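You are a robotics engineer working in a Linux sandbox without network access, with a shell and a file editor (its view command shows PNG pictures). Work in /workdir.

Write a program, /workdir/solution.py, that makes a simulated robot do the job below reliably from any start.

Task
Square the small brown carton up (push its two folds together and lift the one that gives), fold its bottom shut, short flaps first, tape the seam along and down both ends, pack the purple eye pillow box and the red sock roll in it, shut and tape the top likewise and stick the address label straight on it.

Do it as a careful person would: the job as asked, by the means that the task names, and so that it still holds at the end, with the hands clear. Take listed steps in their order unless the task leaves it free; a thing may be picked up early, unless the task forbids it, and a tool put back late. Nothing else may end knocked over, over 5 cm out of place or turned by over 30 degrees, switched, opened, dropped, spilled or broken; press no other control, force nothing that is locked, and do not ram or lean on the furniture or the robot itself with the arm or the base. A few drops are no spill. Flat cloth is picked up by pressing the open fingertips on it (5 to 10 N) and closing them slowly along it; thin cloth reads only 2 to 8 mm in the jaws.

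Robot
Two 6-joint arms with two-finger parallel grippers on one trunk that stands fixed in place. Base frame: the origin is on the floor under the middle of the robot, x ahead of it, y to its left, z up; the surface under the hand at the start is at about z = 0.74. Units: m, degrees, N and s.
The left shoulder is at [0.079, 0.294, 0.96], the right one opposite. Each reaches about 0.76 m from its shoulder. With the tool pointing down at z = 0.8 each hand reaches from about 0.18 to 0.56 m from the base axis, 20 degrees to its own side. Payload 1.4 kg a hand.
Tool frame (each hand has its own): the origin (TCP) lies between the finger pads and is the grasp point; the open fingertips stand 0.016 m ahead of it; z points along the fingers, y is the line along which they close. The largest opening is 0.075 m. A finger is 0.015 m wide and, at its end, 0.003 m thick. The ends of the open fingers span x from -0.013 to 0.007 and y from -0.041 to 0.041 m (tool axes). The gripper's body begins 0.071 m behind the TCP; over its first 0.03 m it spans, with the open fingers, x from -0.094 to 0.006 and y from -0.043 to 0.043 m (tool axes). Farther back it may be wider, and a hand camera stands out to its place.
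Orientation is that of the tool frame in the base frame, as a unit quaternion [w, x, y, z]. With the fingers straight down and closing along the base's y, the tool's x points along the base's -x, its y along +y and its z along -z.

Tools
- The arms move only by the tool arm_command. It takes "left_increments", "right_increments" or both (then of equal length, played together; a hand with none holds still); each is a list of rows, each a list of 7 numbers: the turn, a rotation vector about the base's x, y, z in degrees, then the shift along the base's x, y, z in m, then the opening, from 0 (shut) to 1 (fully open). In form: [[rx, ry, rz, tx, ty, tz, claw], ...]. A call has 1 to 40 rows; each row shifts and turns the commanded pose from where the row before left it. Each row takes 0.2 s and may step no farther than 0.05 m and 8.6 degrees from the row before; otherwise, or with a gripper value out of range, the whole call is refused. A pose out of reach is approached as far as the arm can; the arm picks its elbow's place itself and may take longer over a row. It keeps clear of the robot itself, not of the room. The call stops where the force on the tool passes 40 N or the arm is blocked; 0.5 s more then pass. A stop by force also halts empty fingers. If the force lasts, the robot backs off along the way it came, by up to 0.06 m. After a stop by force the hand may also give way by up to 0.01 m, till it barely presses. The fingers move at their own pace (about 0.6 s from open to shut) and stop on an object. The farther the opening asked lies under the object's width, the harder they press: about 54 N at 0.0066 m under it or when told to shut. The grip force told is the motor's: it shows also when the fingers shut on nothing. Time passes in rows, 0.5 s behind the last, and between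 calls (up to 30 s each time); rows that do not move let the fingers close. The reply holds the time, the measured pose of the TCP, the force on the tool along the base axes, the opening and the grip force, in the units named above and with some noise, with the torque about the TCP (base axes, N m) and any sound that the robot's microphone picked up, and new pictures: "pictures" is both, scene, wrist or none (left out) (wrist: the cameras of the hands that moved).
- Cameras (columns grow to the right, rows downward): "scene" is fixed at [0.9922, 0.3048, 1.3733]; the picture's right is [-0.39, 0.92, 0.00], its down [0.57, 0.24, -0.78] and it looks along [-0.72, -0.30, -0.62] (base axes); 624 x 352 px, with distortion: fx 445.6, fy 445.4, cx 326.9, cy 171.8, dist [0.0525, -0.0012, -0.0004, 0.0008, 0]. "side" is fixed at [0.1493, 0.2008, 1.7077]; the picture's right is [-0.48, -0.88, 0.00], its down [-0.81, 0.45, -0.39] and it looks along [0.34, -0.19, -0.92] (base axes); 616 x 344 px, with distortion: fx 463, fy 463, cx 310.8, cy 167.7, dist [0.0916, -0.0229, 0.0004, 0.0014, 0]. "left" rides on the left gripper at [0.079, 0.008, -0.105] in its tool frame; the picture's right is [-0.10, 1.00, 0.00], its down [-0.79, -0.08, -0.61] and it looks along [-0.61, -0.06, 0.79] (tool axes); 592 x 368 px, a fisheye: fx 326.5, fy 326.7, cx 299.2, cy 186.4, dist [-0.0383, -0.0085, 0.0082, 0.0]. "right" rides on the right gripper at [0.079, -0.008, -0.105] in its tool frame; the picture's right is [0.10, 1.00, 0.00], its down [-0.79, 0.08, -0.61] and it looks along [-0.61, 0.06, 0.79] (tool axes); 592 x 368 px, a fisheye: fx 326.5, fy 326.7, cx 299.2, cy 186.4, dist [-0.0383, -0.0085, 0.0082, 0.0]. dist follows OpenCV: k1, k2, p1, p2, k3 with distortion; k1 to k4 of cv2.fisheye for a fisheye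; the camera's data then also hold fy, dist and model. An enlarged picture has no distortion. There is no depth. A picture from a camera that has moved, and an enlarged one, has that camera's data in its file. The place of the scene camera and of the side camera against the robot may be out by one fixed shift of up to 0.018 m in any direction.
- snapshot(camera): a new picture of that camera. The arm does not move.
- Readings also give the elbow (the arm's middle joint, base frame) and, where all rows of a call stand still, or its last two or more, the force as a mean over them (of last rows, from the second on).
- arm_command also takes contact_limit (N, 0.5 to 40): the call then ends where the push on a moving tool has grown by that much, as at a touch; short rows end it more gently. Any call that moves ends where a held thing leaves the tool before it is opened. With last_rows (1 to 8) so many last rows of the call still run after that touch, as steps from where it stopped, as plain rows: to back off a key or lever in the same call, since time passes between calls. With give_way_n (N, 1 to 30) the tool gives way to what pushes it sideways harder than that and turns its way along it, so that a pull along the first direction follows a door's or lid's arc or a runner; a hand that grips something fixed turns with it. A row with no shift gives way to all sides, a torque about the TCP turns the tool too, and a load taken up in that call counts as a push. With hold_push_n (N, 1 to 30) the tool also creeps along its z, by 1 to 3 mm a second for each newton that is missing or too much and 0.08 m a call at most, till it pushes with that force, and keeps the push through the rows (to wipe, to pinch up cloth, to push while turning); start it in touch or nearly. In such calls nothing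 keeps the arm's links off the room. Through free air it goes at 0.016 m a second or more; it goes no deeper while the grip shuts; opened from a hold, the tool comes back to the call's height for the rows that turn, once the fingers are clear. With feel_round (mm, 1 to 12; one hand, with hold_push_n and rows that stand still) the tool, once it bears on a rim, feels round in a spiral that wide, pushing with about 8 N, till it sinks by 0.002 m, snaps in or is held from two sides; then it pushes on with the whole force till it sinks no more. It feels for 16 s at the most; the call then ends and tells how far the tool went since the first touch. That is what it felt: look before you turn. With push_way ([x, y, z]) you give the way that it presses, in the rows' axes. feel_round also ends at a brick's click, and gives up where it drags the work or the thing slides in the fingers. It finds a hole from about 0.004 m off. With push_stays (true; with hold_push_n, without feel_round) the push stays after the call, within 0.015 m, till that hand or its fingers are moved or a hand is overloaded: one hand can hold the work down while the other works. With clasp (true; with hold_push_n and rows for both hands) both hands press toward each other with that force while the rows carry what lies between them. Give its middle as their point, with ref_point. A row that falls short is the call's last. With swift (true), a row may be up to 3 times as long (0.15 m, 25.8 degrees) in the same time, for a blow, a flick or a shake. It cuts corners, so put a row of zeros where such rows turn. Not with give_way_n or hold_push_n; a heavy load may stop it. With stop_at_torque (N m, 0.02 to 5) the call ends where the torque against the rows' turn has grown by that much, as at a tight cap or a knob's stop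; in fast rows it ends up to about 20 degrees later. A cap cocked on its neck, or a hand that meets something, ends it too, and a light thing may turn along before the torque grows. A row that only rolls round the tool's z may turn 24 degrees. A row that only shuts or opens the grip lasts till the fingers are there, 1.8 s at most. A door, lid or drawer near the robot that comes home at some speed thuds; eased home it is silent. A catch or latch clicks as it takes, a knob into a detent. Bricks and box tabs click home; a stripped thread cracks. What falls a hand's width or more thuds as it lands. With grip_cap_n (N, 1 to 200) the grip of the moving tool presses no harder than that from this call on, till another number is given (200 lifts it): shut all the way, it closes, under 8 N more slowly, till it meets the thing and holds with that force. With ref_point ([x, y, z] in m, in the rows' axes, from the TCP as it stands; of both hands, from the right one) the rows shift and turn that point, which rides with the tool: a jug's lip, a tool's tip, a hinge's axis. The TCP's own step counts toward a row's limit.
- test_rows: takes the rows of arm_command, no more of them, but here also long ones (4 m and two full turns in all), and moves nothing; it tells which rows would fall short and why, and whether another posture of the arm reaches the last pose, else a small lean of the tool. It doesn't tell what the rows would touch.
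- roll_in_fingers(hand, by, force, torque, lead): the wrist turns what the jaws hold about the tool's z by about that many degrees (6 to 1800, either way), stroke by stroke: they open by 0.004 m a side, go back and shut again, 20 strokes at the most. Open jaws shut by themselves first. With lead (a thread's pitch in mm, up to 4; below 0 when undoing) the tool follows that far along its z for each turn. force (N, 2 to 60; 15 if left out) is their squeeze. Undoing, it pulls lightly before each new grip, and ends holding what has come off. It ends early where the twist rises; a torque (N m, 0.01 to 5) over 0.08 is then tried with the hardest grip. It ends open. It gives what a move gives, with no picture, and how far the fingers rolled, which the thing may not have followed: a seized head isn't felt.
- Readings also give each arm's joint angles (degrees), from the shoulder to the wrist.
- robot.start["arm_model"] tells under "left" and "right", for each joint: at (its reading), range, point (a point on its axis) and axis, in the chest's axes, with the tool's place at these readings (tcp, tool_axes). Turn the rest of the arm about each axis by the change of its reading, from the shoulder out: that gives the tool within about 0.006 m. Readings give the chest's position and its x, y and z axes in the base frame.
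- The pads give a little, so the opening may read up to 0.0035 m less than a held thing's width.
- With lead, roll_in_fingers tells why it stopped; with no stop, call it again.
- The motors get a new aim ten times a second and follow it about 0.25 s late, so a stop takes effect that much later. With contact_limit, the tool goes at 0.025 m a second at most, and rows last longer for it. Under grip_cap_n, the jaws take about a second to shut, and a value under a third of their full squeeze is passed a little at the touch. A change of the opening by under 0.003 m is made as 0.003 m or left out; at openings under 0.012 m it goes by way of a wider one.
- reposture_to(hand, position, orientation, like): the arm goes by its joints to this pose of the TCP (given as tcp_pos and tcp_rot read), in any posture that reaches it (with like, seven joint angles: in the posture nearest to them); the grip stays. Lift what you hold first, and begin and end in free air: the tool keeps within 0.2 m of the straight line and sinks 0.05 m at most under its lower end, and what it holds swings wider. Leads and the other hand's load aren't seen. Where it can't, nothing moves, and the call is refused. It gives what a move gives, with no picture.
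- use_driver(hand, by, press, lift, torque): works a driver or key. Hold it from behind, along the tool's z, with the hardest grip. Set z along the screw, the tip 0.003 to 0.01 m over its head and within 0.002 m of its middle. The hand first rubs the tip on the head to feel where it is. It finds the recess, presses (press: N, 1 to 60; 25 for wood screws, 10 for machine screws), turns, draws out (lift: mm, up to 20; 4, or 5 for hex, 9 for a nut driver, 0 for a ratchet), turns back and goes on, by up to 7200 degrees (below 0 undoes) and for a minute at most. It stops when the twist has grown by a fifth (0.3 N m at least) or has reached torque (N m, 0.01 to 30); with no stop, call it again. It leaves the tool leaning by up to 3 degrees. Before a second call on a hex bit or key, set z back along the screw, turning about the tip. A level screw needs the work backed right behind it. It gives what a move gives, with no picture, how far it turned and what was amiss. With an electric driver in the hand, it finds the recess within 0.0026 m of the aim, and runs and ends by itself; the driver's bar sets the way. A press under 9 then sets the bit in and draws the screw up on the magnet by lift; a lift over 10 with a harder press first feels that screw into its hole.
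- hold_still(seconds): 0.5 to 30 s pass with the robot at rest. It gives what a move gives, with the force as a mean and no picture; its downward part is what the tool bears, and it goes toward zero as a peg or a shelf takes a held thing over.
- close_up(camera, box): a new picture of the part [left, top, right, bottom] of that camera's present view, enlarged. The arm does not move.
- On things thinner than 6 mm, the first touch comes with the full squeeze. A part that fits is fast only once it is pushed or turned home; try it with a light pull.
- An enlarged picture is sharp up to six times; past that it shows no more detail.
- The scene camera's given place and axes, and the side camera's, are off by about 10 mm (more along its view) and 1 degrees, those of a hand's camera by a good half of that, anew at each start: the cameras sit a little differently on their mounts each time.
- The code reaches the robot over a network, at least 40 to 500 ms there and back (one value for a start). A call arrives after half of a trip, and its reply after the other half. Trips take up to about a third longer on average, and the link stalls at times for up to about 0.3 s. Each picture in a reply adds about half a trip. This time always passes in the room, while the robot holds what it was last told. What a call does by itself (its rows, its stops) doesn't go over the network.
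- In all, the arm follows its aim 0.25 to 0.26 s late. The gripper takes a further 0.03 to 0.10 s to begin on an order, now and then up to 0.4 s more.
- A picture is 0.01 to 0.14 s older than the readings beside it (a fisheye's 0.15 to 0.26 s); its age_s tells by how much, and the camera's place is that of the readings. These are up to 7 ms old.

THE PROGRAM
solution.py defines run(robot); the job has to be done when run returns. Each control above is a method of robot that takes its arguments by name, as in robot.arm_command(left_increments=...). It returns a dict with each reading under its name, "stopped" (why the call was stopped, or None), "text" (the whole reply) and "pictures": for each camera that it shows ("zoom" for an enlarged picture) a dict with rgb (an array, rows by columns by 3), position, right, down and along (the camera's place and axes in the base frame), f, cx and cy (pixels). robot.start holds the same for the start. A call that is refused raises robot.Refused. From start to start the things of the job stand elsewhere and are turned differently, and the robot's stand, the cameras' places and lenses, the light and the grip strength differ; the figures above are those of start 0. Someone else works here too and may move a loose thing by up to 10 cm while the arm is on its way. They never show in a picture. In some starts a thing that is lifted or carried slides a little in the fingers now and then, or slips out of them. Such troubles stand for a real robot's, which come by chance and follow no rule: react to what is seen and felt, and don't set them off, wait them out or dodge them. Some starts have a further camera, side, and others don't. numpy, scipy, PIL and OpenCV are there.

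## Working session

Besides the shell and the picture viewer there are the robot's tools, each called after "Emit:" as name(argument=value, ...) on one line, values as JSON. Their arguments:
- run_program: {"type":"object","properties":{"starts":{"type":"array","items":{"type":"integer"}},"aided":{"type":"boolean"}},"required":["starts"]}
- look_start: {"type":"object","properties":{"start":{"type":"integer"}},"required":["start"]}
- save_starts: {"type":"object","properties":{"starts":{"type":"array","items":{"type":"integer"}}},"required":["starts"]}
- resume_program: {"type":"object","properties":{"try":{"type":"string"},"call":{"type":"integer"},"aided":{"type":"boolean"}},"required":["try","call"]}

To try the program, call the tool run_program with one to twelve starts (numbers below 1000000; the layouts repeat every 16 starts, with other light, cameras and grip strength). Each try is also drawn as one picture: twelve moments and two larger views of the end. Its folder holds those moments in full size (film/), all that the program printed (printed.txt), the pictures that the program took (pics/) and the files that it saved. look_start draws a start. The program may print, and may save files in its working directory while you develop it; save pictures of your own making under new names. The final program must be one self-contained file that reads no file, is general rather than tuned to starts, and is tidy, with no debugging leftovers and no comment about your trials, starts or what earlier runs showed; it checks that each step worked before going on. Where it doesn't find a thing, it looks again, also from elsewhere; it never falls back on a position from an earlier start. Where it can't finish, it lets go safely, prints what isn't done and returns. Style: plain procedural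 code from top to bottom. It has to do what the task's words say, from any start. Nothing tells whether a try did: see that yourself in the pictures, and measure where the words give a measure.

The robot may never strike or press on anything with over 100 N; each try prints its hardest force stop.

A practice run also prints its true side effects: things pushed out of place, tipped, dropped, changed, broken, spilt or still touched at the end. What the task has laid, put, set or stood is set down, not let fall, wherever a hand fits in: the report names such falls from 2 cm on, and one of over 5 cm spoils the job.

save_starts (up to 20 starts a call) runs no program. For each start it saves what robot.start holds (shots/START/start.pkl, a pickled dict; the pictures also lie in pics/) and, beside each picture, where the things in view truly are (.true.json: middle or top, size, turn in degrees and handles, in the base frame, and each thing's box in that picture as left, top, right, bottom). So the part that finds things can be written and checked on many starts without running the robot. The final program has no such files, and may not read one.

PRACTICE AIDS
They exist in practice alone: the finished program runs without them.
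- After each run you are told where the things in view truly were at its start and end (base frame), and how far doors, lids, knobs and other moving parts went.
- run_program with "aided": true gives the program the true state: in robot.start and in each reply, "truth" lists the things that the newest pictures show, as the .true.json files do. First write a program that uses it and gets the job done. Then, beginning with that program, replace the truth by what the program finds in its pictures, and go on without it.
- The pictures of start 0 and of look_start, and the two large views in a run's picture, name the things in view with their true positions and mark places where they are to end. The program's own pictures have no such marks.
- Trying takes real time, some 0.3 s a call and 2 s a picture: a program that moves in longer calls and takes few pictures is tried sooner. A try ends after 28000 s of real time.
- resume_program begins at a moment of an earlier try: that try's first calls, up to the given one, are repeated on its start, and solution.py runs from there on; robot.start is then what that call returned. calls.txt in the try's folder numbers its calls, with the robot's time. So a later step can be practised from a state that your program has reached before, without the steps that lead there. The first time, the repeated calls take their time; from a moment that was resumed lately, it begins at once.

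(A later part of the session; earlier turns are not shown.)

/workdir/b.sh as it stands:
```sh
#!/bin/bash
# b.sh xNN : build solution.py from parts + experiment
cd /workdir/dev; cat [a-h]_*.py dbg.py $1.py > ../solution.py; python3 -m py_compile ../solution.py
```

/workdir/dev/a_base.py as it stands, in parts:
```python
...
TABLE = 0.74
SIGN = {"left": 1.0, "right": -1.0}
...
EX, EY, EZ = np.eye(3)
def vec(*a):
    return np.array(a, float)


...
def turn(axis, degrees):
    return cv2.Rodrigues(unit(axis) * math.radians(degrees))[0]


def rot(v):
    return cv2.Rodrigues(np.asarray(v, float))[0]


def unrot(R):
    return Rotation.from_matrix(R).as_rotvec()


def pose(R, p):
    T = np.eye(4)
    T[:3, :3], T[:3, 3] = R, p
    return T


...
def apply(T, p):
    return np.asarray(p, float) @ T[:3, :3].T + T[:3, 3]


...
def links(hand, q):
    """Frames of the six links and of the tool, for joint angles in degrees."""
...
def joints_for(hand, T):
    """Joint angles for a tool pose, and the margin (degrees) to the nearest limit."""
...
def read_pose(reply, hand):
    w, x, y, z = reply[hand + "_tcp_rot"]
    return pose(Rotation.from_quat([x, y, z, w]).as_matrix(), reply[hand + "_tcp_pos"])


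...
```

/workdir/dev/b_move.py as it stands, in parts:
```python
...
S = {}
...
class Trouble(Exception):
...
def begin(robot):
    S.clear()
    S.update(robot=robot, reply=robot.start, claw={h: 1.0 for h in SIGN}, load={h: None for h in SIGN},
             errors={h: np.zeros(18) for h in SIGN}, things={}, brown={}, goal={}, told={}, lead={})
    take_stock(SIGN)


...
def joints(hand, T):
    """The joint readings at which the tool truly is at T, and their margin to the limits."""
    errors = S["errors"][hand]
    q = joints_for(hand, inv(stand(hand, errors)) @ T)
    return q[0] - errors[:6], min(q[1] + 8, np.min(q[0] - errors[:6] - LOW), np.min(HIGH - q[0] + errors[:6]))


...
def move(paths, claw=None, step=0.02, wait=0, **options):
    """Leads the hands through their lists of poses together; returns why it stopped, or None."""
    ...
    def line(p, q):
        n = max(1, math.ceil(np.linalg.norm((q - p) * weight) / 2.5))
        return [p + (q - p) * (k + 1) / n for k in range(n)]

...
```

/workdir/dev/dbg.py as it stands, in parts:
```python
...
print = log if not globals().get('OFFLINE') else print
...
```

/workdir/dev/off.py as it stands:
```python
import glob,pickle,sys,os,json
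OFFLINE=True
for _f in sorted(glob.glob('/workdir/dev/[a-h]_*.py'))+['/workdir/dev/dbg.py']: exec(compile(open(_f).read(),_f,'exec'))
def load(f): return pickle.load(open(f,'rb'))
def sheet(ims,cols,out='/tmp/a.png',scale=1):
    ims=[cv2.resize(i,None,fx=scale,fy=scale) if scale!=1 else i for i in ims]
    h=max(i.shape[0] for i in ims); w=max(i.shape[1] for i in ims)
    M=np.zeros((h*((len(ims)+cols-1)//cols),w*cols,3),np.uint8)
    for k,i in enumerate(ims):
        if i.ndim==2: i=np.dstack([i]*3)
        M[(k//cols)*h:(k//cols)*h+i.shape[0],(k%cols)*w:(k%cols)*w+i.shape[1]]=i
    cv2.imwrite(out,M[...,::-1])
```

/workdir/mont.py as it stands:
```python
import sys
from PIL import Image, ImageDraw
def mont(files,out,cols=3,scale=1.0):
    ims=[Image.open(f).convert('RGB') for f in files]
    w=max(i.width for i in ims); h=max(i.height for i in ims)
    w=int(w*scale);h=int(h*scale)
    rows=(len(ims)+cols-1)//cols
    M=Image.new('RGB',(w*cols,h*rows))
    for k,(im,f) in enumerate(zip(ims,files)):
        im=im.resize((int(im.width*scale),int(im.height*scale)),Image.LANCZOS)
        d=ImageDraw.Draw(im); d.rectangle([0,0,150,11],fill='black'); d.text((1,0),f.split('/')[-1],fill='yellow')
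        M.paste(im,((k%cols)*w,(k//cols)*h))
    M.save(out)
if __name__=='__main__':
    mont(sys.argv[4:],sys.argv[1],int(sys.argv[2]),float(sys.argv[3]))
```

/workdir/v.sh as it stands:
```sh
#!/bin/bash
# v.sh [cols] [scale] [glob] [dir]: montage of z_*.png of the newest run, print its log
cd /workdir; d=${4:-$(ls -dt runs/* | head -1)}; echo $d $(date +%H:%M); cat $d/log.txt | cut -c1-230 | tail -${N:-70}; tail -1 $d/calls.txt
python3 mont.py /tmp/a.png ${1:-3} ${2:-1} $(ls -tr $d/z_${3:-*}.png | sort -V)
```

```bash
cd /workdir && ./v.sh 3 0.7
```

```text
runs/043_start0 22:43
see t 170.0 at [ 0.412 -0.04   0.866] x [-0.73  0.68 -0.  ] z [ 0. -0. -1.] skew 87.0 [ 0. -0.  0. -0.  1.  1.  2. -0.]
pair 0.67 [5, 41] [(0.0, (1, np.float64(0.045), -10, 40)), (0.0, (-1, np.float64(-0.045), -10, -15))]
0 [ 0.407 -0.036  0.866] 85 [ 0.  0.  0.  2.  1.  1.  2. -0.] [([0, 2, 3, -4, -1, 1], [-6, 3, -7]), ([1, 2, -2, 2, 1, 0], [1, -4, -7])]
10 [ 0.411 -0.04   0.866] 85 [ 0.  6.  0.  7.  1.  1.  1. -0.] [([0, 2, 1, -4, -1, 1], [-6, 2, -6]), ([1, 1, -2, 2, 0, 0], [5, -6, -1])]
22 [ 0.415 -0.043  0.867] 84 [ 0. 11.  0. 14.  1.  1.  1. -0.] [([0, 2, 0, -4, 0, 1], [-7, 3, -4]), ([1, 1, -2, 2, -1, 1], [9, -8, 1])]
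36 [ 0.418 -0.046  0.869] 84 [ 0. 22.  0. 24.  1.  1.  1. -0.] [([0, 2, 0, -5, 0, 1], [-5, 2, -1]), ([2, 0, -2, 3, -3, 1], [11, -9, 7])]
50 [ 0.417 -0.047  0.866] 84 [-2. 37. -2. 41.  1.  1.  1.  0.] [([0, 2, 0, -6, 1, 1], [-4, 0, 1]), ([2, 0, -1, 4, -5, 2], [6, -7, 7])]
65 [ 0.432 -0.056  0.866] 87 [-2. 48. -1. 33.  0.  1.  2.  0.] [([0, 2, 0, -7, 1, 2], [9, -7, 5]), ([2, 1, -1, 4, -7, 2], [-16, 16, 5])]
80 [ 0.432 -0.056  0.866] 87 [-2. 61. -1. 39.  0.  1.  2.  0.] [([0, 2, 1, -6, 1, 1], [13, -9, 9]), ([1, 2, -1, 3, -4, 1], [-11, 10, 5])]
95 [ 0.432 -0.056  0.866] 87 [-2. 78. -1. 33.  0.  1.  1.  0.] [([0, 2, 2, -3, 1, 1], [14, -11, 7]), ([1, 2, -1, 2, -2, 0], [-1, 2, 8])]
108.0 [ 0.43  -0.055  0.866] 87 [ -2. 102.  -1.  28.   0.   1.   1.   0.] [([0, 2, 2, -1, 1, 1], [10, -8, 0]), ([0, 3, 0, 1, -2, 0], [1, -1, 10])]
116.8 [ 0.428 -0.052  0.866] 87 [ -2. 115.  -1.  28.   0.   1.   1.   0.] [([0, 3, 2, 2, 1, 0], [6, -4, 0]), ([0, 4, 0, 1, -3, 0], [3, -2, 17])]
125.6 [ 0.426 -0.049  0.866] 87 [ -2. 131.  -1.  28.  -0.   1.   2.   0.] [([0, 2, 3, 3, 1, 0], [1, 1, 0]), ([0, 5, 1, 0, -3, 0], [7, -3, 23])]
134.4 [ 0.427 -0.046  0.866] 87 [ -2. 153.  -1.  28.  -3.   1.   4.   0.] [([0, 2, 3, 3, 0, -1], [-4, 6, -3]), ([0, 6, 2, -1, -4, 0], [8, -2, 25])]
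143.2 [ 0.431 -0.039  0.866] 86 [ -2. 157.  -1.  28.  -9.   1.  11.   0.] [([0, 2, 3, 2, 0, -1], [-2, 4, -3]), ([0, 6, 3, -1, -6, 1], [13, 5, 28])]
152.0 [ 0.431 -0.037  0.865] 85 [ -2. 165.  -1.  28. -10.   1.  12.   0.] [([0, 2, 3, 1, -1, -1], [-2, 2, -5]), ([0, 6, 3, 1, -6, 1], [13, 6, 33])]
152 [ 0.431 -0.037  0.865] 85 [ -2. 165.  -1.  28. -10.   1.  12.   0.] [([0, 1, 3, 1, -1, 0], [-3, 2, -6]), ([1, 6, 4, 2, -6, 1], [13, 7, 33])]
see t 212.1 at [ 0.429 -0.048  0.866] x [-0.7   0.71  0.  ] z [-0.  0. -1.] skew 87.2 [ -2. 112.  -1.  28.  -1.   1.   1.  -0.]
STATE short time 212.1
pair 1.07 [69, 12] [(0.0, (90, 30, 40)), (0.0, (240, 0, 55))]
0 [0.417 0.056 0.903] 87 [ -1. 101.   2. -24.  -1.   1.   1.  -0.] [([0, -1, 3, -4, -1, 0], [1, 1, 2]), ([1, 0, -1, -1, -1, 0], [-4, 0, -2])]
8 [0.421 0.061 0.903] 87 [ -1. 101.   2. -21.  -1.   1.   1.  -0.] [([0, -1, 4, -4, -1, 1], [4, 4, 1]), ([1, 1, -2, -2, -1, 0], [-2, 0, -3])]
18 [0.414 0.064 0.899] 87 [ -1. 101.   2. -17.  -0.   1.   1.  -0.] [([1, -1, 4, -3, -1, 1], [7, 5, 0]), ([1, 1, -2, -1, -1, 0], [-6, -2, -5])]
28 [0.417 0.067 0.899] 87 [ -1. 101.   2. -16.   1.   1.   1.  -0.] [([1, -1, 3, -2, -1, 1], [18, 12, 1]), ([1, 1, -2, -3, 0, 0], [-7, -4, -1])]
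40 [0.416 0.069 0.894] 87 [ -1. 101.   3. -14.   6.   1.   1.  -0.] [([3, -1, 4, 0, -3, 0], [25, 18, 0]), ([1, 2, -2, -4, 0, 1], [-10, -7, 5])]
52 [0.414 0.067 0.893] 87 [ -1. 101.   9. -11.  10.   1.   1.  -0.] [([4, 0, 4, 2, -6, 0], [31, 22, 2]), ([1, 3, -2, -8, 0, 1], [-11, -11, 10])]
64 [0.434 0.098 0.887] 87 [ -1.  98.  52. -16.  12.   1.   1.   0.] [([6, 1, 3, 5, -10, 0], [-4, -18, 28]), ([2, 5, -1, -12, 0, 2], [14, 10, 20])]
76 [0.428 0.107 0.877] 87 [ -6.  98.  75. -16.  15.   1.   1.   1.] [([5, 2, 4, 7, -9, -1], [-47, -13, 7]), ([2, 5, 0, -9, 1, 0], [37, 26, 31])]
88 [0.43  0.106 0.878] 87 [ -7.  98.  75. -15.  16.   1.   1.   1.] [([3, 3, 3, 2, -4, 1], [-37, -12, 15]), ([2, 5, 1, 0, 2, -1], [37, 23, 39])]
90 [0.44  0.099 0.882] 87 [-10.  98.  77. -12.  16.   1.   1.   0.] [([2, 3, 4, -3, 2, 2], [-28, -17, 15]), ([2, 6, 2, 9, 2, -1], [42, 16, 38])]
STATE long time 242.0
see t 245.7 at [0.372 0.047 0.87 ] x [-0.4   0.92  0.02] z [-0.02  0.02 -1.  ] skew 89.0 [ -0.  96.  33. -19.   4.   1.   1.   1.]
STATE half time 245.7
204 246.4 s close_up
```

View /tmp/a.png

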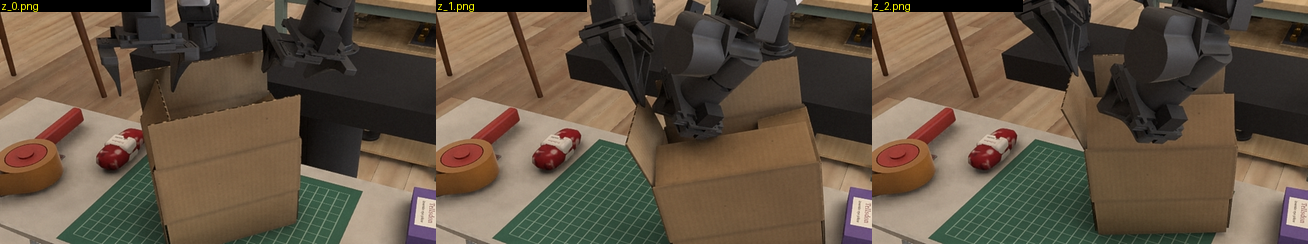

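```bash
cd /workdir && cat > dev/x25.py <<'EOF'
def run(robot):
    begin(robot); ch=np.random.default_rng(0); rec=[]
    S['things']['leaflet'] = [(pose(turn(EY, 18), (0.66, 0.02, 0.87)), vec(0.04, 0.35, 0.15))]
    S['things']['clutter'] = [(pose(np.eye(3), (0.5, 0, TABLE)), vec(0.3, 0.8, 0.08))]
    def note(kind):
        r=S['reply']; rec.append([kind]+[np.r_[joints_for(h,S['told'][h])[0],joints_for(h,read_pose(r,h))[0],r[h+'_wrist_force'],r[h+'_moment']] for h in SIGN])
    for q in ((-10,0,100,50,90,0),(-10,25,70,30,70,50),(-15,-20,120,20,110,-60),(-20,20,100,0,60,80),(-5,10,60,70,90,0)):
        q=np.array(q,float); Q={h:q.copy() for h in SIGN}
        move({h:[links(h,joints(h,S['goal'][h])[0]*(1-t)+q*t)[-1] for t in np.linspace(0.1,1,10)] for h in SIGN},step=0.03); note(0)
        for k in range(26):
            for h in SIGN: Q[h]=Q[h]+ch.normal(size=6)*ch.choice([0.5,1.5,3],6)*(1,1,1,2,2,2)-0.15*(Q[h]-q)
            move({h:links(h,Q[h])[-1] for h in SIGN},step=0.008); note(1)
        S['reply']=robot.hold_still(seconds=2); note(2)
    pickle.dump(rec,open('rec.pkl','wb'))
EOF
./b.sh x25
```

```text
(no output)
```

Emit:
run_program(starts=[0,6])

```text
start 0: the program ran to its end; ended at 274 s after 140 calls; force stops 0; side effects: none; picture: runs/044_start0/film.png
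truly, at the start (base frame, m): small brown carton middle [0.44, 0.015, 0.742], turned -90.0 degrees; purple eye pillow box middle [0.338, 0.28, 0.758], turned -84.0 degrees; small brown carton inside top [0.395, 0.015, 0.818], turned -90.0 degrees; red sock roll middle [0.37, -0.32, 0.76], turned -86.0 degrees; address label middle [0.52, 0.305, 0.815], turned -90.0 degrees; small brown carton back bottom flap middle [0.351, -0.135, 0.751], turned to 0.0 degrees (shut 90.0, open 0.0); small brown carton back wall middle [0.44, -0.135, 0.751], turned to 178.0 degrees (shut 90.0, open 0.0); small brown carton front bottom flap middle [0.351, 0.015, 0.742], turned to 0.0 degrees (shut 90.0, open 0.0); small brown carton left bottom flap middle [0.355, 0.05, 0.748], turned to 0.0 degrees (shut 90.0, open 0.0); small brown carton left wall middle [0.44, 0.05, 0.748], turned to 2.0 degrees (shut 90.0, open 0.0); label feeder middle [0.546, 0.305, 0.777], turned -90.0 degrees; small brown carton back top flap middle [0.529, -0.135, 0.751], turned to 0.0 degrees (shut 90.0, open 0.0); small brown carton right top flap middle [0.525, -0.17, 0.744], turned to -0.0 degrees (shut 90.0, open 0.0); small brown carton left top flap middle [0.525, 0.05, 0.748], turned to 0.0 degrees (shut 90.0, open 0.0); small brown carton front top flap middle [0.529, 0.015, 0.742], turned to 0.0 degrees (shut 90.0, open 0.0); red tape gun middle [0.459, -0.448, 0.769], turned 5.0 degrees
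truly, at the end (base frame, m): small brown carton middle [0.44, 0.015, 0.742], turned -90.0 degrees; purple eye pillow box middle [0.338, 0.28, 0.758], turned -84.0 degrees; small brown carton inside top [0.395, 0.015, 0.818], turned -90.0 degrees; red sock roll middle [0.37, -0.32, 0.76], turned -86.0 degrees; address label middle [0.52, 0.305, 0.815], turned -90.0 degrees; label feeder middle [0.546, 0.305, 0.777], turned -90.0 degrees; red tape gun middle [0.459, -0.448, 0.769], turned 5.0 degrees; small brown carton right top flap middle [0.525, -0.17, 0.744], turned to -0.0 degrees (shut 90.0, open 0.0)
truly, parts that move: small brown carton back bottom flap turns from 90 (shut) to 0 (open) degrees: 0 at the start, 0 to 0 on the way, 0 at the end; small brown carton back wall turns from 90 (shut) to 0 (open) degrees: 178 at the start, 178 to 178 on the way, 178 at the end; small brown carton front bottom flap turns from 90 (shut) to 0 (open) degrees: 0 at the start, 0 to 0 on the way, 0 at the end; small brown carton left bottom flap turns from 90 (shut) to 0 (open) degrees: 0 at the start, 0 to 0 on the way, 0 at the end; small brown carton left wall turns from 90 (shut) to 0 (open) degrees: 2 at the start, 2 to 2 on the way, 2 at the end; small brown carton back top flap turns from 90 (shut) to 0 (open) degrees: 0 at the start, 0 to 0 on the way, 0 at the end; small brown carton right top flap turns from 90 (shut) to 0 (open) degrees: -0 at the start, -0 to -0 on the way, -0 at the end; small brown carton left top flap turns from 90 (shut) to 0 (open) degrees: 0 at the start, 0 to 0 on the way, 0 at the end

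start 6: the program ran to its end; ended at 258 s after 140 calls; force stops 0; side effects: none; picture: runs/044_start6/film.png
truly, at the start (base frame, m): small brown carton middle [0.44, 0.065, 0.742], turned -90.0 degrees; purple eye pillow box middle [0.333, 0.355, 0.758], turned 143.0 degrees; small brown carton inside top [0.395, 0.065, 0.818], turned -90.0 degrees; red sock roll middle [0.353, -0.266, 0.76], turned -105.0 degrees; address label middle [0.52, 0.355, 0.815], turned -90.0 degrees; small brown carton back bottom flap middle [0.351, -0.085, 0.751], turned to 0.0 degrees (shut 90.0, open 0.0); small brown carton front bottom flap middle [0.351, 0.065, 0.742], turned to 0.0 degrees (shut 90.0, open 0.0); small brown carton left bottom flap middle [0.355, 0.1, 0.748], turned to 0.0 degrees (shut 90.0, open 0.0); small brown carton back wall middle [0.44, -0.085, 0.751], turned to 178.0 degrees (shut 90.0, open 0.0); label feeder middle [0.546, 0.355, 0.777], turned -90.0 degrees; small brown carton left wall middle [0.44, 0.1, 0.748], turned to 2.0 degrees (shut 90.0, open 0.0); small brown carton back top flap middle [0.529, -0.085, 0.751], turned to 0.0 degrees (shut 90.0, open 0.0); small brown carton left top flap middle [0.525, 0.1, 0.748], turned to 0.0 degrees (shut 90.0, open 0.0); small brown carton front top flap middle [0.529, 0.065, 0.742], turned to 0.0 degrees (shut 90.0, open 0.0); carton leaflet middle [0.724, 0.07, 0.873], turned -90.0 degrees
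truly, at the end (base frame, m): small brown carton middle [0.44, 0.065, 0.742], turned -90.0 degrees; purple eye pillow box middle [0.333, 0.355, 0.758], turned 143.0 degrees; small brown carton inside top [0.395, 0.065, 0.818], turned -90.0 degrees; red sock roll middle [0.353, -0.266, 0.76], turned -105.0 degrees; address label middle [0.52, 0.355, 0.815], turned -90.0 degrees; label feeder middle [0.546, 0.355, 0.777], turned -90.0 degrees; red tape gun middle [0.458, -0.398, 0.769], turned 5.0 degrees
truly, parts that move: small brown carton back bottom flap turns from 90 (shut) to 0 (open) degrees: 0 at the start, 0 to 0 on the way, 0 at the end; small brown carton front bottom flap turns from 90 (shut) to 0 (open) degrees: 0 at the start, 0 to 0 on the way, 0 at the end; small brown carton left bottom flap turns from 90 (shut) to 0 (open) degrees: 0 at the start, 0 to 0 on the way, 0 at the end; small brown carton back wall turns from 90 (shut) to 0 (open) degrees: 178 at the start, 178 to 178 on the way, 178 at the end; small brown carton left wall turns from 90 (shut) to 0 (open) degrees: 2 at the start, 2 to 2 on the way, 2 at the end; small brown carton back top flap turns from 90 (shut) to 0 (open) degrees: 0 at the start, 0 to 0 on the way, 0 at the end; small brown carton left top flap turns from 90 (shut) to 0 (open) degrees: 0 at the start, 0 to 0 on the way, 0 at the end; small brown carton front top flap turns from 90 (shut) to 0 (open) degrees: 0 at the start, 0 to 0 on the way, 0 at the end
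```

```bash
cd /workdir/dev && cat > t19.py <<'EOF'
from off import *
def jac(h,q):
    T=links(h,q)[-1]; return np.array([np.r_[(lambda U:(U[:3,3]-T[:3,3],unrot(U[:3,:3]@T[:3,:3].T)))(links(h,q+d*1e-3)[-1])]/math.radians(1e-3) for d in np.eye(6)]).T
im=np.full((4*200,6*260,3),255,np.uint8)
for si,s in enumerate((0,6)):
    rec=load(f'/workdir/runs/044_start{s}/rec.pkl')
    for hi,h in enumerate(SIGN):
        D=np.array([r[1+hi] for r in rec]); kind=np.array([r[0] for r in rec])
        c,q,W=D[:,:6],D[:,6:12],D[:,12:]; tr=c-q; dq=np.diff(q,axis=0,prepend=q[:1]); dc=np.diff(c,axis=0,prepend=c[:1])
        tau=np.array([jac(h,a).T@w for a,w in zip(q,W)])
        print(s,h)
        for j in range(6):
            up,dn=(dq[:,j]>0.3)&(kind==1),(dq[:,j]<-0.3)&(kind==1)
            k=np.polyfit(tr[:,j],tau[:,j],1); res=tau[:,j]-np.polyval(k,tr[:,j])
            print(' j',j,'up %.2f+-%.2f dn %.2f+-%.2f'%(tr[up,j].mean(),tr[up,j].std(),tr[dn,j].mean(),tr[dn,j].std()),'hold drift',np.abs(dq[kind==2,j]).max().round(2),'tau/trail %.1f Nm/rad res %.3f of %.3f'%(k[0]*57.3,res.std(),tau[:,j].std()))
            for n in range(len(D)):
                cv2.circle(im,(int(j*260+130+np.clip(dq[n,j],-6,6)*20),int((si*2+hi)*200+100-tr[n,j]*25)),2,[(255,0,0),(0,150,0),(0,0,255),(0,0,0),(200,0,200)][n//28],-1)
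            cv2.line(im,(j*260,(si*2+hi)*200+100),(j*260+250,(si*2+hi)*200+100),(150,150,150))
cv2.imwrite('/tmp/a.png',im)
EOF
python3 t19.py
```

```text
0 left
 j 0 up 0.02+-0.16 dn -0.44+-0.20 hold drift 0.02 tau/trail -24.0 Nm/rad res 0.381 of 0.398
 j 1 up -0.09+-0.69 dn -1.09+-0.52 hold drift 0.07 tau/trail -4.1 Nm/rad res 0.689 of 0.691
 j 2 up 1.47+-1.26 dn 0.61+-1.27 hold drift 0.21 tau/trail -15.5 Nm/rad res 1.175 of 1.222
 j 3 up 0.01+-0.64 dn -0.87+-0.66 hold drift 0.36 tau/trail -8.1 Nm/rad res 0.803 of 0.811
 j 4 up 0.35+-0.29 dn -0.43+-0.36 hold drift 0.09 tau/trail 3.0 Nm/rad res 0.203 of 0.204
 j 5 up 0.04+-0.25 dn -0.58+-0.23 hold drift 0.14 tau/trail -3.9 Nm/rad res 0.101 of 0.104
0 right
 j 0 up 0.52+-0.21 dn 0.10+-0.20 hold drift 0.02 tau/trail -24.7 Nm/rad res 0.437 of 0.452
 j 1 up -0.01+-0.55 dn -1.07+-0.46 hold drift 0.12 tau/trail -14.4 Nm/rad res 0.642 of 0.665
 j 2 up 1.00+-0.87 dn 0.17+-1.12 hold drift 0.19 tau/trail -7.7 Nm/rad res 1.127 of 1.136
 j 3 up 0.39+-0.84 dn -0.65+-0.80 hold drift 0.18 tau/trail -5.0 Nm/rad res 0.765 of 0.770
 j 4 up 0.80+-0.34 dn 0.08+-0.34 hold drift 0.15 tau/trail 0.1 Nm/rad res 0.226 of 0.226
 j 5 up 0.09+-0.37 dn -0.69+-0.36 hold drift 0.06 tau/trail -3.1 Nm/rad res 0.095 of 0.099
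6 left
 j 0 up -0.07+-0.15 dn -0.48+-0.18 hold drift 0.1 tau/trail -35.8 Nm/rad res 0.449 of 0.476
 j 1 up -0.08+-0.66 dn -1.20+-0.52 hold drift 0.08 tau/trail -5.6 Nm/rad res 0.702 of 0.706
 j 2 up 1.19+-0.99 dn 0.48+-1.18 hold drift 0.13 tau/trail -15.1 Nm/rad res 1.218 of 1.254
 j 3 up 0.21+-0.59 dn -0.69+-0.64 hold drift 0.18 tau/trail -10.3 Nm/rad res 0.865 of 0.876
 j 4 up 0.18+-0.37 dn -0.47+-0.34 hold drift 0.23 tau/trail 2.3 Nm/rad res 0.230 of 0.230
 j 5 up 0.11+-0.20 dn -0.71+-0.22 hold drift 0.04 tau/trail -4.7 Nm/rad res 0.101 of 0.108
6 right
 j 0 up 0.59+-0.21 dn 0.04+-0.19 hold drift 0.07 tau/trail -24.8 Nm/rad res 0.462 of 0.482
 j 1 up 0.02+-0.48 dn -1.09+-0.45 hold drift 0.09 tau/trail -13.6 Nm/rad res 0.630 of 0.650
 j 2 up 1.02+-0.89 dn 0.08+-1.13 hold drift 0.22 tau/trail -19.3 Nm/rad res 1.079 of 1.131
 j 3 up 0.44+-0.77 dn -0.48+-0.85 hold drift 0.38 tau/trail -1.3 Nm/rad res 0.733 of 0.733
 j 4 up 0.87+-0.36 dn 0.11+-0.34 hold drift 0.16 tau/trail -1.7 Nm/rad res 0.241 of 0.242
 j 5 up 0.08+-0.34 dn -0.73+-0.38 hold drift 0.19 tau/trail -4.5 Nm/rad res 0.099 of 0.108
```

View /tmp/a.png

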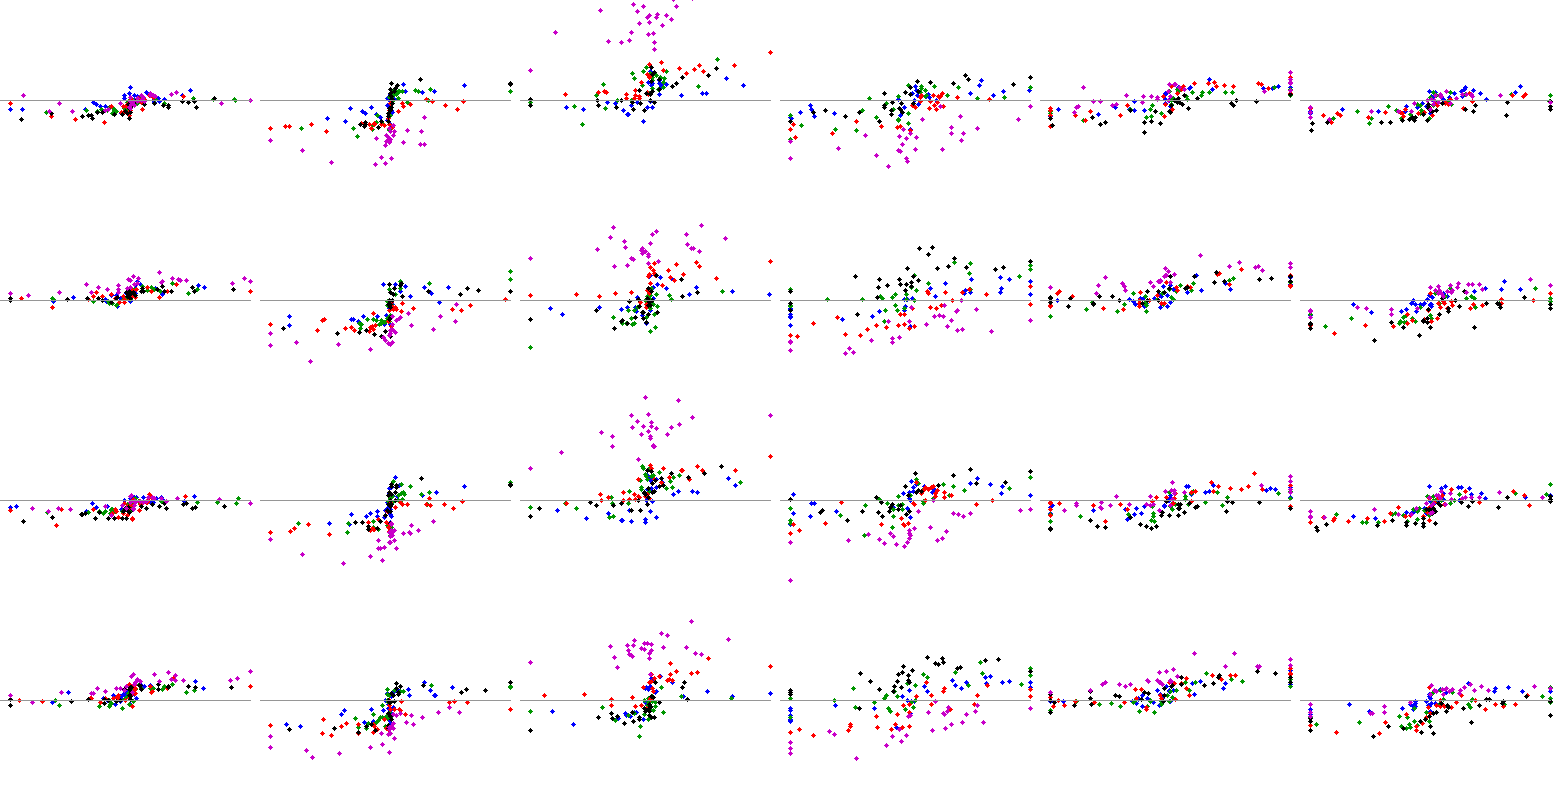

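```bash
cd /workdir/dev && cat > t19.py <<'EOF'
from off import *
def jac(h,q):
    T=links(h,q)[-1]; return np.array([np.r_[(lambda U:(U[:3,3]-T[:3,3],unrot(U[:3,:3]@T[:3,:3].T)))(links(h,q+d*1e-3)[-1])]/math.radians(1e-3) for d in np.eye(6)]).T
def grav(h,q):
    # torque basis of point masses (unit weight): upper arm, forearm, wrist, hand
    def zs(q):
        F=links(h,q); return vec(apply(F[1],(0,0,0.2))[2],apply(F[2],(0.15,0,0.05))[2],apply(F[3],(0.05,0,0))[2],apply(F[6],(-0.044,0,-0.08))[2],apply(F[6],(0.088,0,-0.12))[2])
    z=zs(q); return np.array([(zs(q+d*1e-3)-z)/math.radians(1e-3) for d in np.eye(6)])
for si,s in enumerate((0,6)):
    rec=load(f'/workdir/runs/044_start{s}/rec.pkl')
    for hi,h in enumerate(SIGN):
        D=np.array([r[1+hi] for r in rec]); kind=np.array([r[0] for r in rec])
        c,q,W=D[:,:6],D[:,6:12],D[:,12:]; dq=np.diff(q,axis=0,prepend=q[:1])
        TC=[links(h,a)[-1] for a in c]; G=np.array([grav(h,a) for a in q])@vec(0.2,0.3,0.1,0.3,0.02)*10
        ok=(np.abs(dq)>0.25)&(kind==1)[:,None]
        def trail(x): return np.array([joints_for(h,pose(rot(np.radians(x[3:6]))@T[:3,:3],T[:3,3]+x[:3]/1000))[0] for T in TC])-q
        def res(x): return ((trail(x)-x[6:12]*np.sign(dq)-x[12:18]*G)*ok).ravel()
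        x=least_squares(res,np.zeros(18)).x; r=res(x).reshape(-1,6)
        print(s,h,'off',x[:6].round(2),'dead',x[6:12].round(2),'grav',x[13:18].round(2),'rms',np.sqrt((r**2).sum(0)/ok.sum(0)).round(2))
        tr=trail(x); tau=np.array([jac(h,a).T@w for a,w in zip(q,W)])
        for j in range(6):
            A=np.c_[tr[:,j],G[:,j],np.ones(len(tr))]; k=np.linalg.lstsq(A,tau[:,j],rcond=None)[0]; print('    j',j,(k*(57.3,1,1)).round(2),(tau[:,j]-A@k).std().round(3),tau[:,j].std().round(3),'G range',G[:,j].min().round(1),G[:,j].max().round(1))
EOF
python3 t19.py
```

```text
0 left off [ 0.87 -1.24  5.29 -0.5   0.25  0.07] dead [0.21 0.53 0.38 0.43 0.4  0.3 ] grav [-0.02  0.66 -3.26  4.82  0.49] rms [0.19 0.36 0.58 0.51 0.24 0.29]
    j 0 [-26.32   0.     0.  ] 0.379 0.398 G range 0.0 0.0
    j 1 [-11.35  -0.05   0.05] 0.682 0.691 G range -3.0 -1.0
    j 2 [-47.6    0.46   0.08] 1.084 1.222 G range -2.0 -1.5
    j 3 [-15.31  -0.58   0.26] 0.793 0.811 G range -0.5 -0.1
    j 4 [ 2.28  0.08 -0.01] 0.203 0.204 G range -0.1 0.1
    j 5 [-5.31 -1.41  0.02] 0.097 0.104 G range -0.0 0.0
0 right off [ 3.81 -1.95 12.14  0.2  -1.54 -0.17] dead [0.21 0.48 0.4  0.56 0.35 0.39] grav [ 0.11  0.98 -0.78 -0.85  3.96] rms [0.2  0.35 0.49 0.57 0.39 0.24]
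    j 0 [-22.46   0.     0.04] 0.439 0.452 G range 0.0 0.0
    j 1 [-9.3  -0.14 -0.19] 0.652 0.665 G range -3.0 -1.0
    j 2 [-36.14   3.13   4.74] 1.028 1.136 G range -2.0 -1.6
    j 3 [-7.77 -0.03  0.11] 0.763 0.77 G range -0.5 -0.2
    j 4 [ 0.53 -0.07 -0.01] 0.225 0.226 G range -0.1 0.1
    j 5 [-4.57  0.36 -0.01] 0.092 0.099 G range -0.0 0.0
6 left off [ 1.29 -1.33  4.24 -0.46  0.24  0.07] dead [0.19 0.55 0.4  0.47 0.34 0.39] grav [-0.03  0.6  -3.03  6.23 -1.08] rms [0.19 0.34 0.58 0.49 0.24 0.27]
    j 0 [-39.97   0.    -0.05] 0.444 0.476 G range 0.0 0.0
    j 1 [-6.78 -0.03  0.08] 0.703 0.706 G range -3.0 -1.0
    j 2 [-47.16   0.46   0.08] 1.12 1.254 G range -2.0 -1.5
    j 3 [-14.06  -1.41  -0.19] 0.854 0.876 G range -0.5 -0.1
    j 4 [ 2.82 -0.22 -0.  ] 0.23 0.23 G range -0.1 0.1
    j 5 [-5.62 -1.35  0.02] 0.098 0.108 G range -0.0 0.0
6 right off [ 3.57 -1.89 11.63  0.26 -1.39 -0.16] dead [0.26 0.48 0.46 0.53 0.37 0.4 ] grav [ 0.09  1.01 -1.33 -1.02  2.2 ] rms [0.2  0.29 0.49 0.58 0.4  0.24]
    j 0 [-19.69   0.    -0.02] 0.469 0.482 G range 0.0 0.0
    j 1 [-17.77  -0.1   -0.11] 0.626 0.65 G range -3.0 -1.0
    j 2 [-59.59   1.9    1.76] 0.94 1.131 G range -2.0 -1.6
    j 3 [-4.02  1.69  0.82] 0.728 0.733 G range -0.5 -0.2
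    j 4 [-1.46  0.19  0.01] 0.241 0.242 G range -0.1 0.1
    j 5 [-6.1  -0.71 -0.  ] 0.095 0.108 G range -0.0 0.0
```

```bash
cd /workdir/dev && cat > t20.py <<'EOF'
from off import *
np.set_printoptions(precision=2)
R=[load(f'/workdir/runs/044_start{s}/rec.pkl') for s in (0,6)]
for hi,h in enumerate(SIGN):
    D=[np.array([r[1+hi] for r in rec]) for rec in R]
    print(h,'cmd diff',np.abs(D[0][:,:6]-D[1][:,:6]).max(0),'trail diff std',((D[0][:,:6]-D[0][:,6:12])-(D[1][:,:6]-D[1][:,6:12])).std(0),'F diff',(D[0][:,12:]-D[1][:,12:]).std(0), 'F std',D[0][:,12:].std(0))
D=np.array([r[1] for r in R[0]])
for n in list(range(56,72))+list(range(112,126)):
    c,q=D[n,:6],D[n,6:12]; A,B=links('left',c)[-1],links('left',q)[-1]
    print(n,'dc',(c-D[n-1,:6]).round(1),'tr',(c-q).round(2),'cart',((A[:3,3]-B[:3,3])*1000).round(1),np.degrees(unrot(A[:3,:3]@B[:3,:3].T)).round(1),'F',D[n,12:15])
EOF
python3 t20.py
```

```text
left cmd diff [0. 0. 0. 0. 0. 0.] trail diff std [0.16 0.19 0.36 0.33 0.26 0.21] F diff [2.95 1.09 3.07 0.04 0.06 0.04] F std [3.1  1.   2.53 0.04 0.06 0.04]
right cmd diff [0. 0. 0. 0. 0. 0.] trail diff std [0.14 0.21 0.38 0.34 0.21 0.19] F diff [2.43 1.02 2.29 0.03 0.06 0.03] F std [2.98 1.01 2.31 0.04 0.07 0.05]
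56 dc [  -7.5  -42.8   57.8   -7.8   37.9 -110.3] tr [-0.16 -1.15  1.91 -1.49  0.91 -0.35] cart [-5.3  2.1 -1.8] [ 0.9 -0.4  0.8] F [3.3 0.1 2.5]
57 dc [-0.7  2.   3.7  1.4 -6.3 -1.6] tr [-0.5  -0.19  1.39 -0.22 -0.62 -0.65] cart [-3.7  0.8 -8.6] [-0.2  1.1 -0.4] F [-0.6 -0.8  0.7]
58 dc [-0.2 -1.1 -1.2 -5.   0.2 -4.4] tr [-0.5  -1.02  0.22 -1.33 -0.2  -0.6 ] cart [-0.7  2.8  9.1] [ 0.9 -1.8  0. ] F [-1.2 -0.4 -2.8]
59 dc [-0.7 -0.7 -0.7 -0.4  0.  -1. ] tr [-0.24 -0.94  0.19 -1.11  0.14 -0.37] cart [-1.1  1.8  8.3] [ 0.9 -1.6  0.2] F [-0.2 -1.3 -3. ]
60 dc [-3.3  0.1 -0.6  3.  -1.   1.5] tr [-0.77 -0.76  0.06  0.27 -0.66  0.04] cart [-3.6  2.1  2.8] [-0.2 -0.5  0.2] F [-0.5 -0.9 -2.7]
61 dc [ 1.1 -4.1 -0.7 -2.7  1.7 -0.8] tr [-0.   -0.98  0.07 -1.06  0.41 -0.5 ] cart [-1.7  0.7  9.6] [ 1.2 -1.6  0.2] F [ 1.8  0.4 -1. ]
62 dc [ 1.3 -1.  -1.1  2.   2.4  0.2] tr [ 0.12 -1.    0.2  -0.05  0.53 -0.3 ] cart [-3.7 -0.4  5. ] [ 0.7 -0.6  0.3] F [-1.3  0.4 -2.9]
63 dc [ 2.7  4.  -2.5 -1.5  2.8  0.4] tr [ 0.13 -0.38  0.31 -1.08  0.57 -0.23] cart [-0.4  0.6  4. ] [ 0.7 -0.9  0.3] F [-1.2  0.   0.4]
64 dc [-0.5  0.8 -4.3 -6.1  4.8 -0.9] tr [-0.21 -0.27  0.22 -1.2   0.44 -0.54] cart [-1.5  2.3  4.7] [ 0.8 -0.8  0.5] F [-3.  -1.  -4.7]
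65 dc [ 0.7 -4.2 -2.1  2.8 -8.4  1.2] tr [-0.12 -1.28  0.36  0.1  -0.4  -0.12] cart [-5.1 -1.6  4.6] [ 0.2 -0.8 -0.3] F [ 1.2  0.7 -0.7]
66 dc [ 1.3  4.9  2.6 -3.6  3.3  4.4] tr [ 0.16 -0.04  1.07 -0.86  0.69  0.2 ] cart [-0.5  0.5 -5. ] [-0.   0.1  0.6] F [-0.6  1.4  2.7]
67 dc [ 0.3  0.  -0.8  1.8 -3.  -6. ] tr [ 0.06 -0.45  0.7  -0.39 -0.23 -0.88] cart [-0.9 -1.  -0.7] [ 0.7  0.3 -0.5] F [-1.6 -0.7 -2.7]
68 dc [ 0.  -1.9  2.7  1.   5.4 -1. ] tr [ 0.03 -0.93  1.2  -0.34  0.63 -0.53] cart [-4.9  0.4 -1.8] [0.6 0.3 0.4] F [ 0.4  0.2 -2.4]
69 dc [-0.6  3.   2.6  0.8  0.6  0.2] tr [-0.28 -0.05  1.16 -0.08  0.55 -0.34] cart [-3.5  2.5 -7.8] [0.2 1.3 0.7] F [-0.6 -0.5  3.5]
70 dc [-0.6  1.9  0.7  1.7  4.5  5.1] tr [-0.56  0.01  1.2   0.15  0.67  0.13] cart [-5.6  3.9 -8.9] [-0.1  1.3  1.2] F [-0.3 -0.4  0.7]
71 dc [ 1.3 -1.   1.6  0.6 -0.   1.9] tr [-0.04 -1.09  1.27  0.19  0.27 -0.07] cart [-6.1 -0.5 -3.1] [0.1 0.4 0.2] F [3.8 1.4 1.4]
112 dc [ 10.9 -13.3 -36.1  67.3  25.4 -82.2] tr [-0.01 -1.63  1.17 -0.27  0.39 -0.5 ] cart [-5.9  1.   4.6] [ 0.7 -0.7 -0.1] F [-3.1  0.3 -5.3]
113 dc [ 0.3 -0.6  1.1  1.5  0.6 -5.3] tr [-0.06 -1.53  2.02 -0.26  0.49 -0.8 ] cart [-6.8  1.9 -0.9] [ 0.9  0.3 -0.3] F [4.5 1.3 3.4]
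114 dc [-0.6 -0.1 -1.1  2.5 -2.5  2. ] tr [-0.12 -1.57  2.31 -1.13  0.17  0.36] cart [-3.8  0.7 -0.7] [-0.  -0.4  0.5] F [-3.5 -0.6 -5.3]
115 dc [ 0.   0.  -0.9 -2.5  0.6  0.3] tr [-0.18 -1.53  2.39 -1.41  0.6   0.13] cart [-2.9  2.6 -0.7] [ 0.4 -0.5  0.7] F [ 2.3 -0.1  0.8]
116 dc [-0.1 -4.8  0.1 -0.5 -1.2  1.9] tr [-0.3  -2.01  2.28 -1.46  0.    0.2 ] cart [-4.4  1.4  2.8] [-0.  -1.2  0.4] F [-0.1  0.4 -4. ]
117 dc [ -3.    1.2  -0.5 -10.1  -5.3   0.5] tr [-0.44 -1.01  2.69 -1.68 -0.52  0.15] cart [-0.1  1.6 -5. ] [-0.4 -0.   0.1] F [-1.7 -1.  -0.4]
118 dc [ 0.6  1.3 -2.4  3.6 -4.5  2.1] tr [-0.06 -1.28  2.35 -0.66 -0.29  0.21] cart [-4.  -1.1 -3.8] [-0.4  0.4 -0. ] F [1.4 1.1 1.8]
119 dc [-5.1  2.3  0.2  0.5 -3.6 -1.1] tr [ 0.16 -0.68  2.62 -0.77  0.48 -0.14] cart [-1.3  0.  -9.4] [0.2 1.2 0.1] F [ 1.1 -0.8  2.4]
120 dc [ 2.1 -0.3  0.3  2.1 12.8  0. ] tr [ 0.21 -1.68  3.55 -1.32  0.72 -0.03] cart [-4.3 -0.2 -6.5] [0.4 0.6 0.3] F [-3.6 -0.2 -2.6]
121 dc [-3.9  0.1  0.1 -0.8 13.2  0.2] tr [-0.14 -1.56  3.31 -1.79  1.09 -0.01] cart [-3.5  3.4 -4.3] [0.7 0.1 0.9] F [0.2 0.4 1.8]
122 dc [ 2.8 -0.2  0.9  6.4 -0.8  0.5] tr [ 0.3  -1.7   3.2  -0.78  0.36  0.19] cart [-5.9 -2.4 -5.3] [0.  0.7 0.1] F [1.8 0.5 3.3]
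123 dc [ 1.   0.1  0.4 -0.9 -0.9  1.7] tr [ 0.25 -1.51  2.96 -1.53  0.11  0.24] cart [-2.3 -2.  -3.7] [-0.  -0.1  0. ] F [3.1 0.3 4. ]
124 dc [ 0.4  0.5  0.2 -0.2 -5.  -0.3] tr [-0.06 -1.27  3.31 -1.96 -0.26 -0.17] cart [-0.6 -0.3 -6.4] [-0.1  0.1 -0.2] F [-4.4  0.6 -3.6]
125 dc [ 1.3  0.1 -0.5 -1.9 -1.2  0.3] tr [ 0.19 -1.14  2.66 -2.2  -0.11  0.  ] cart [ 1.6 -1.4 -2.9] [ 0.  -0.7 -0.3] F [-4.5 -0.1 -4.4]
```

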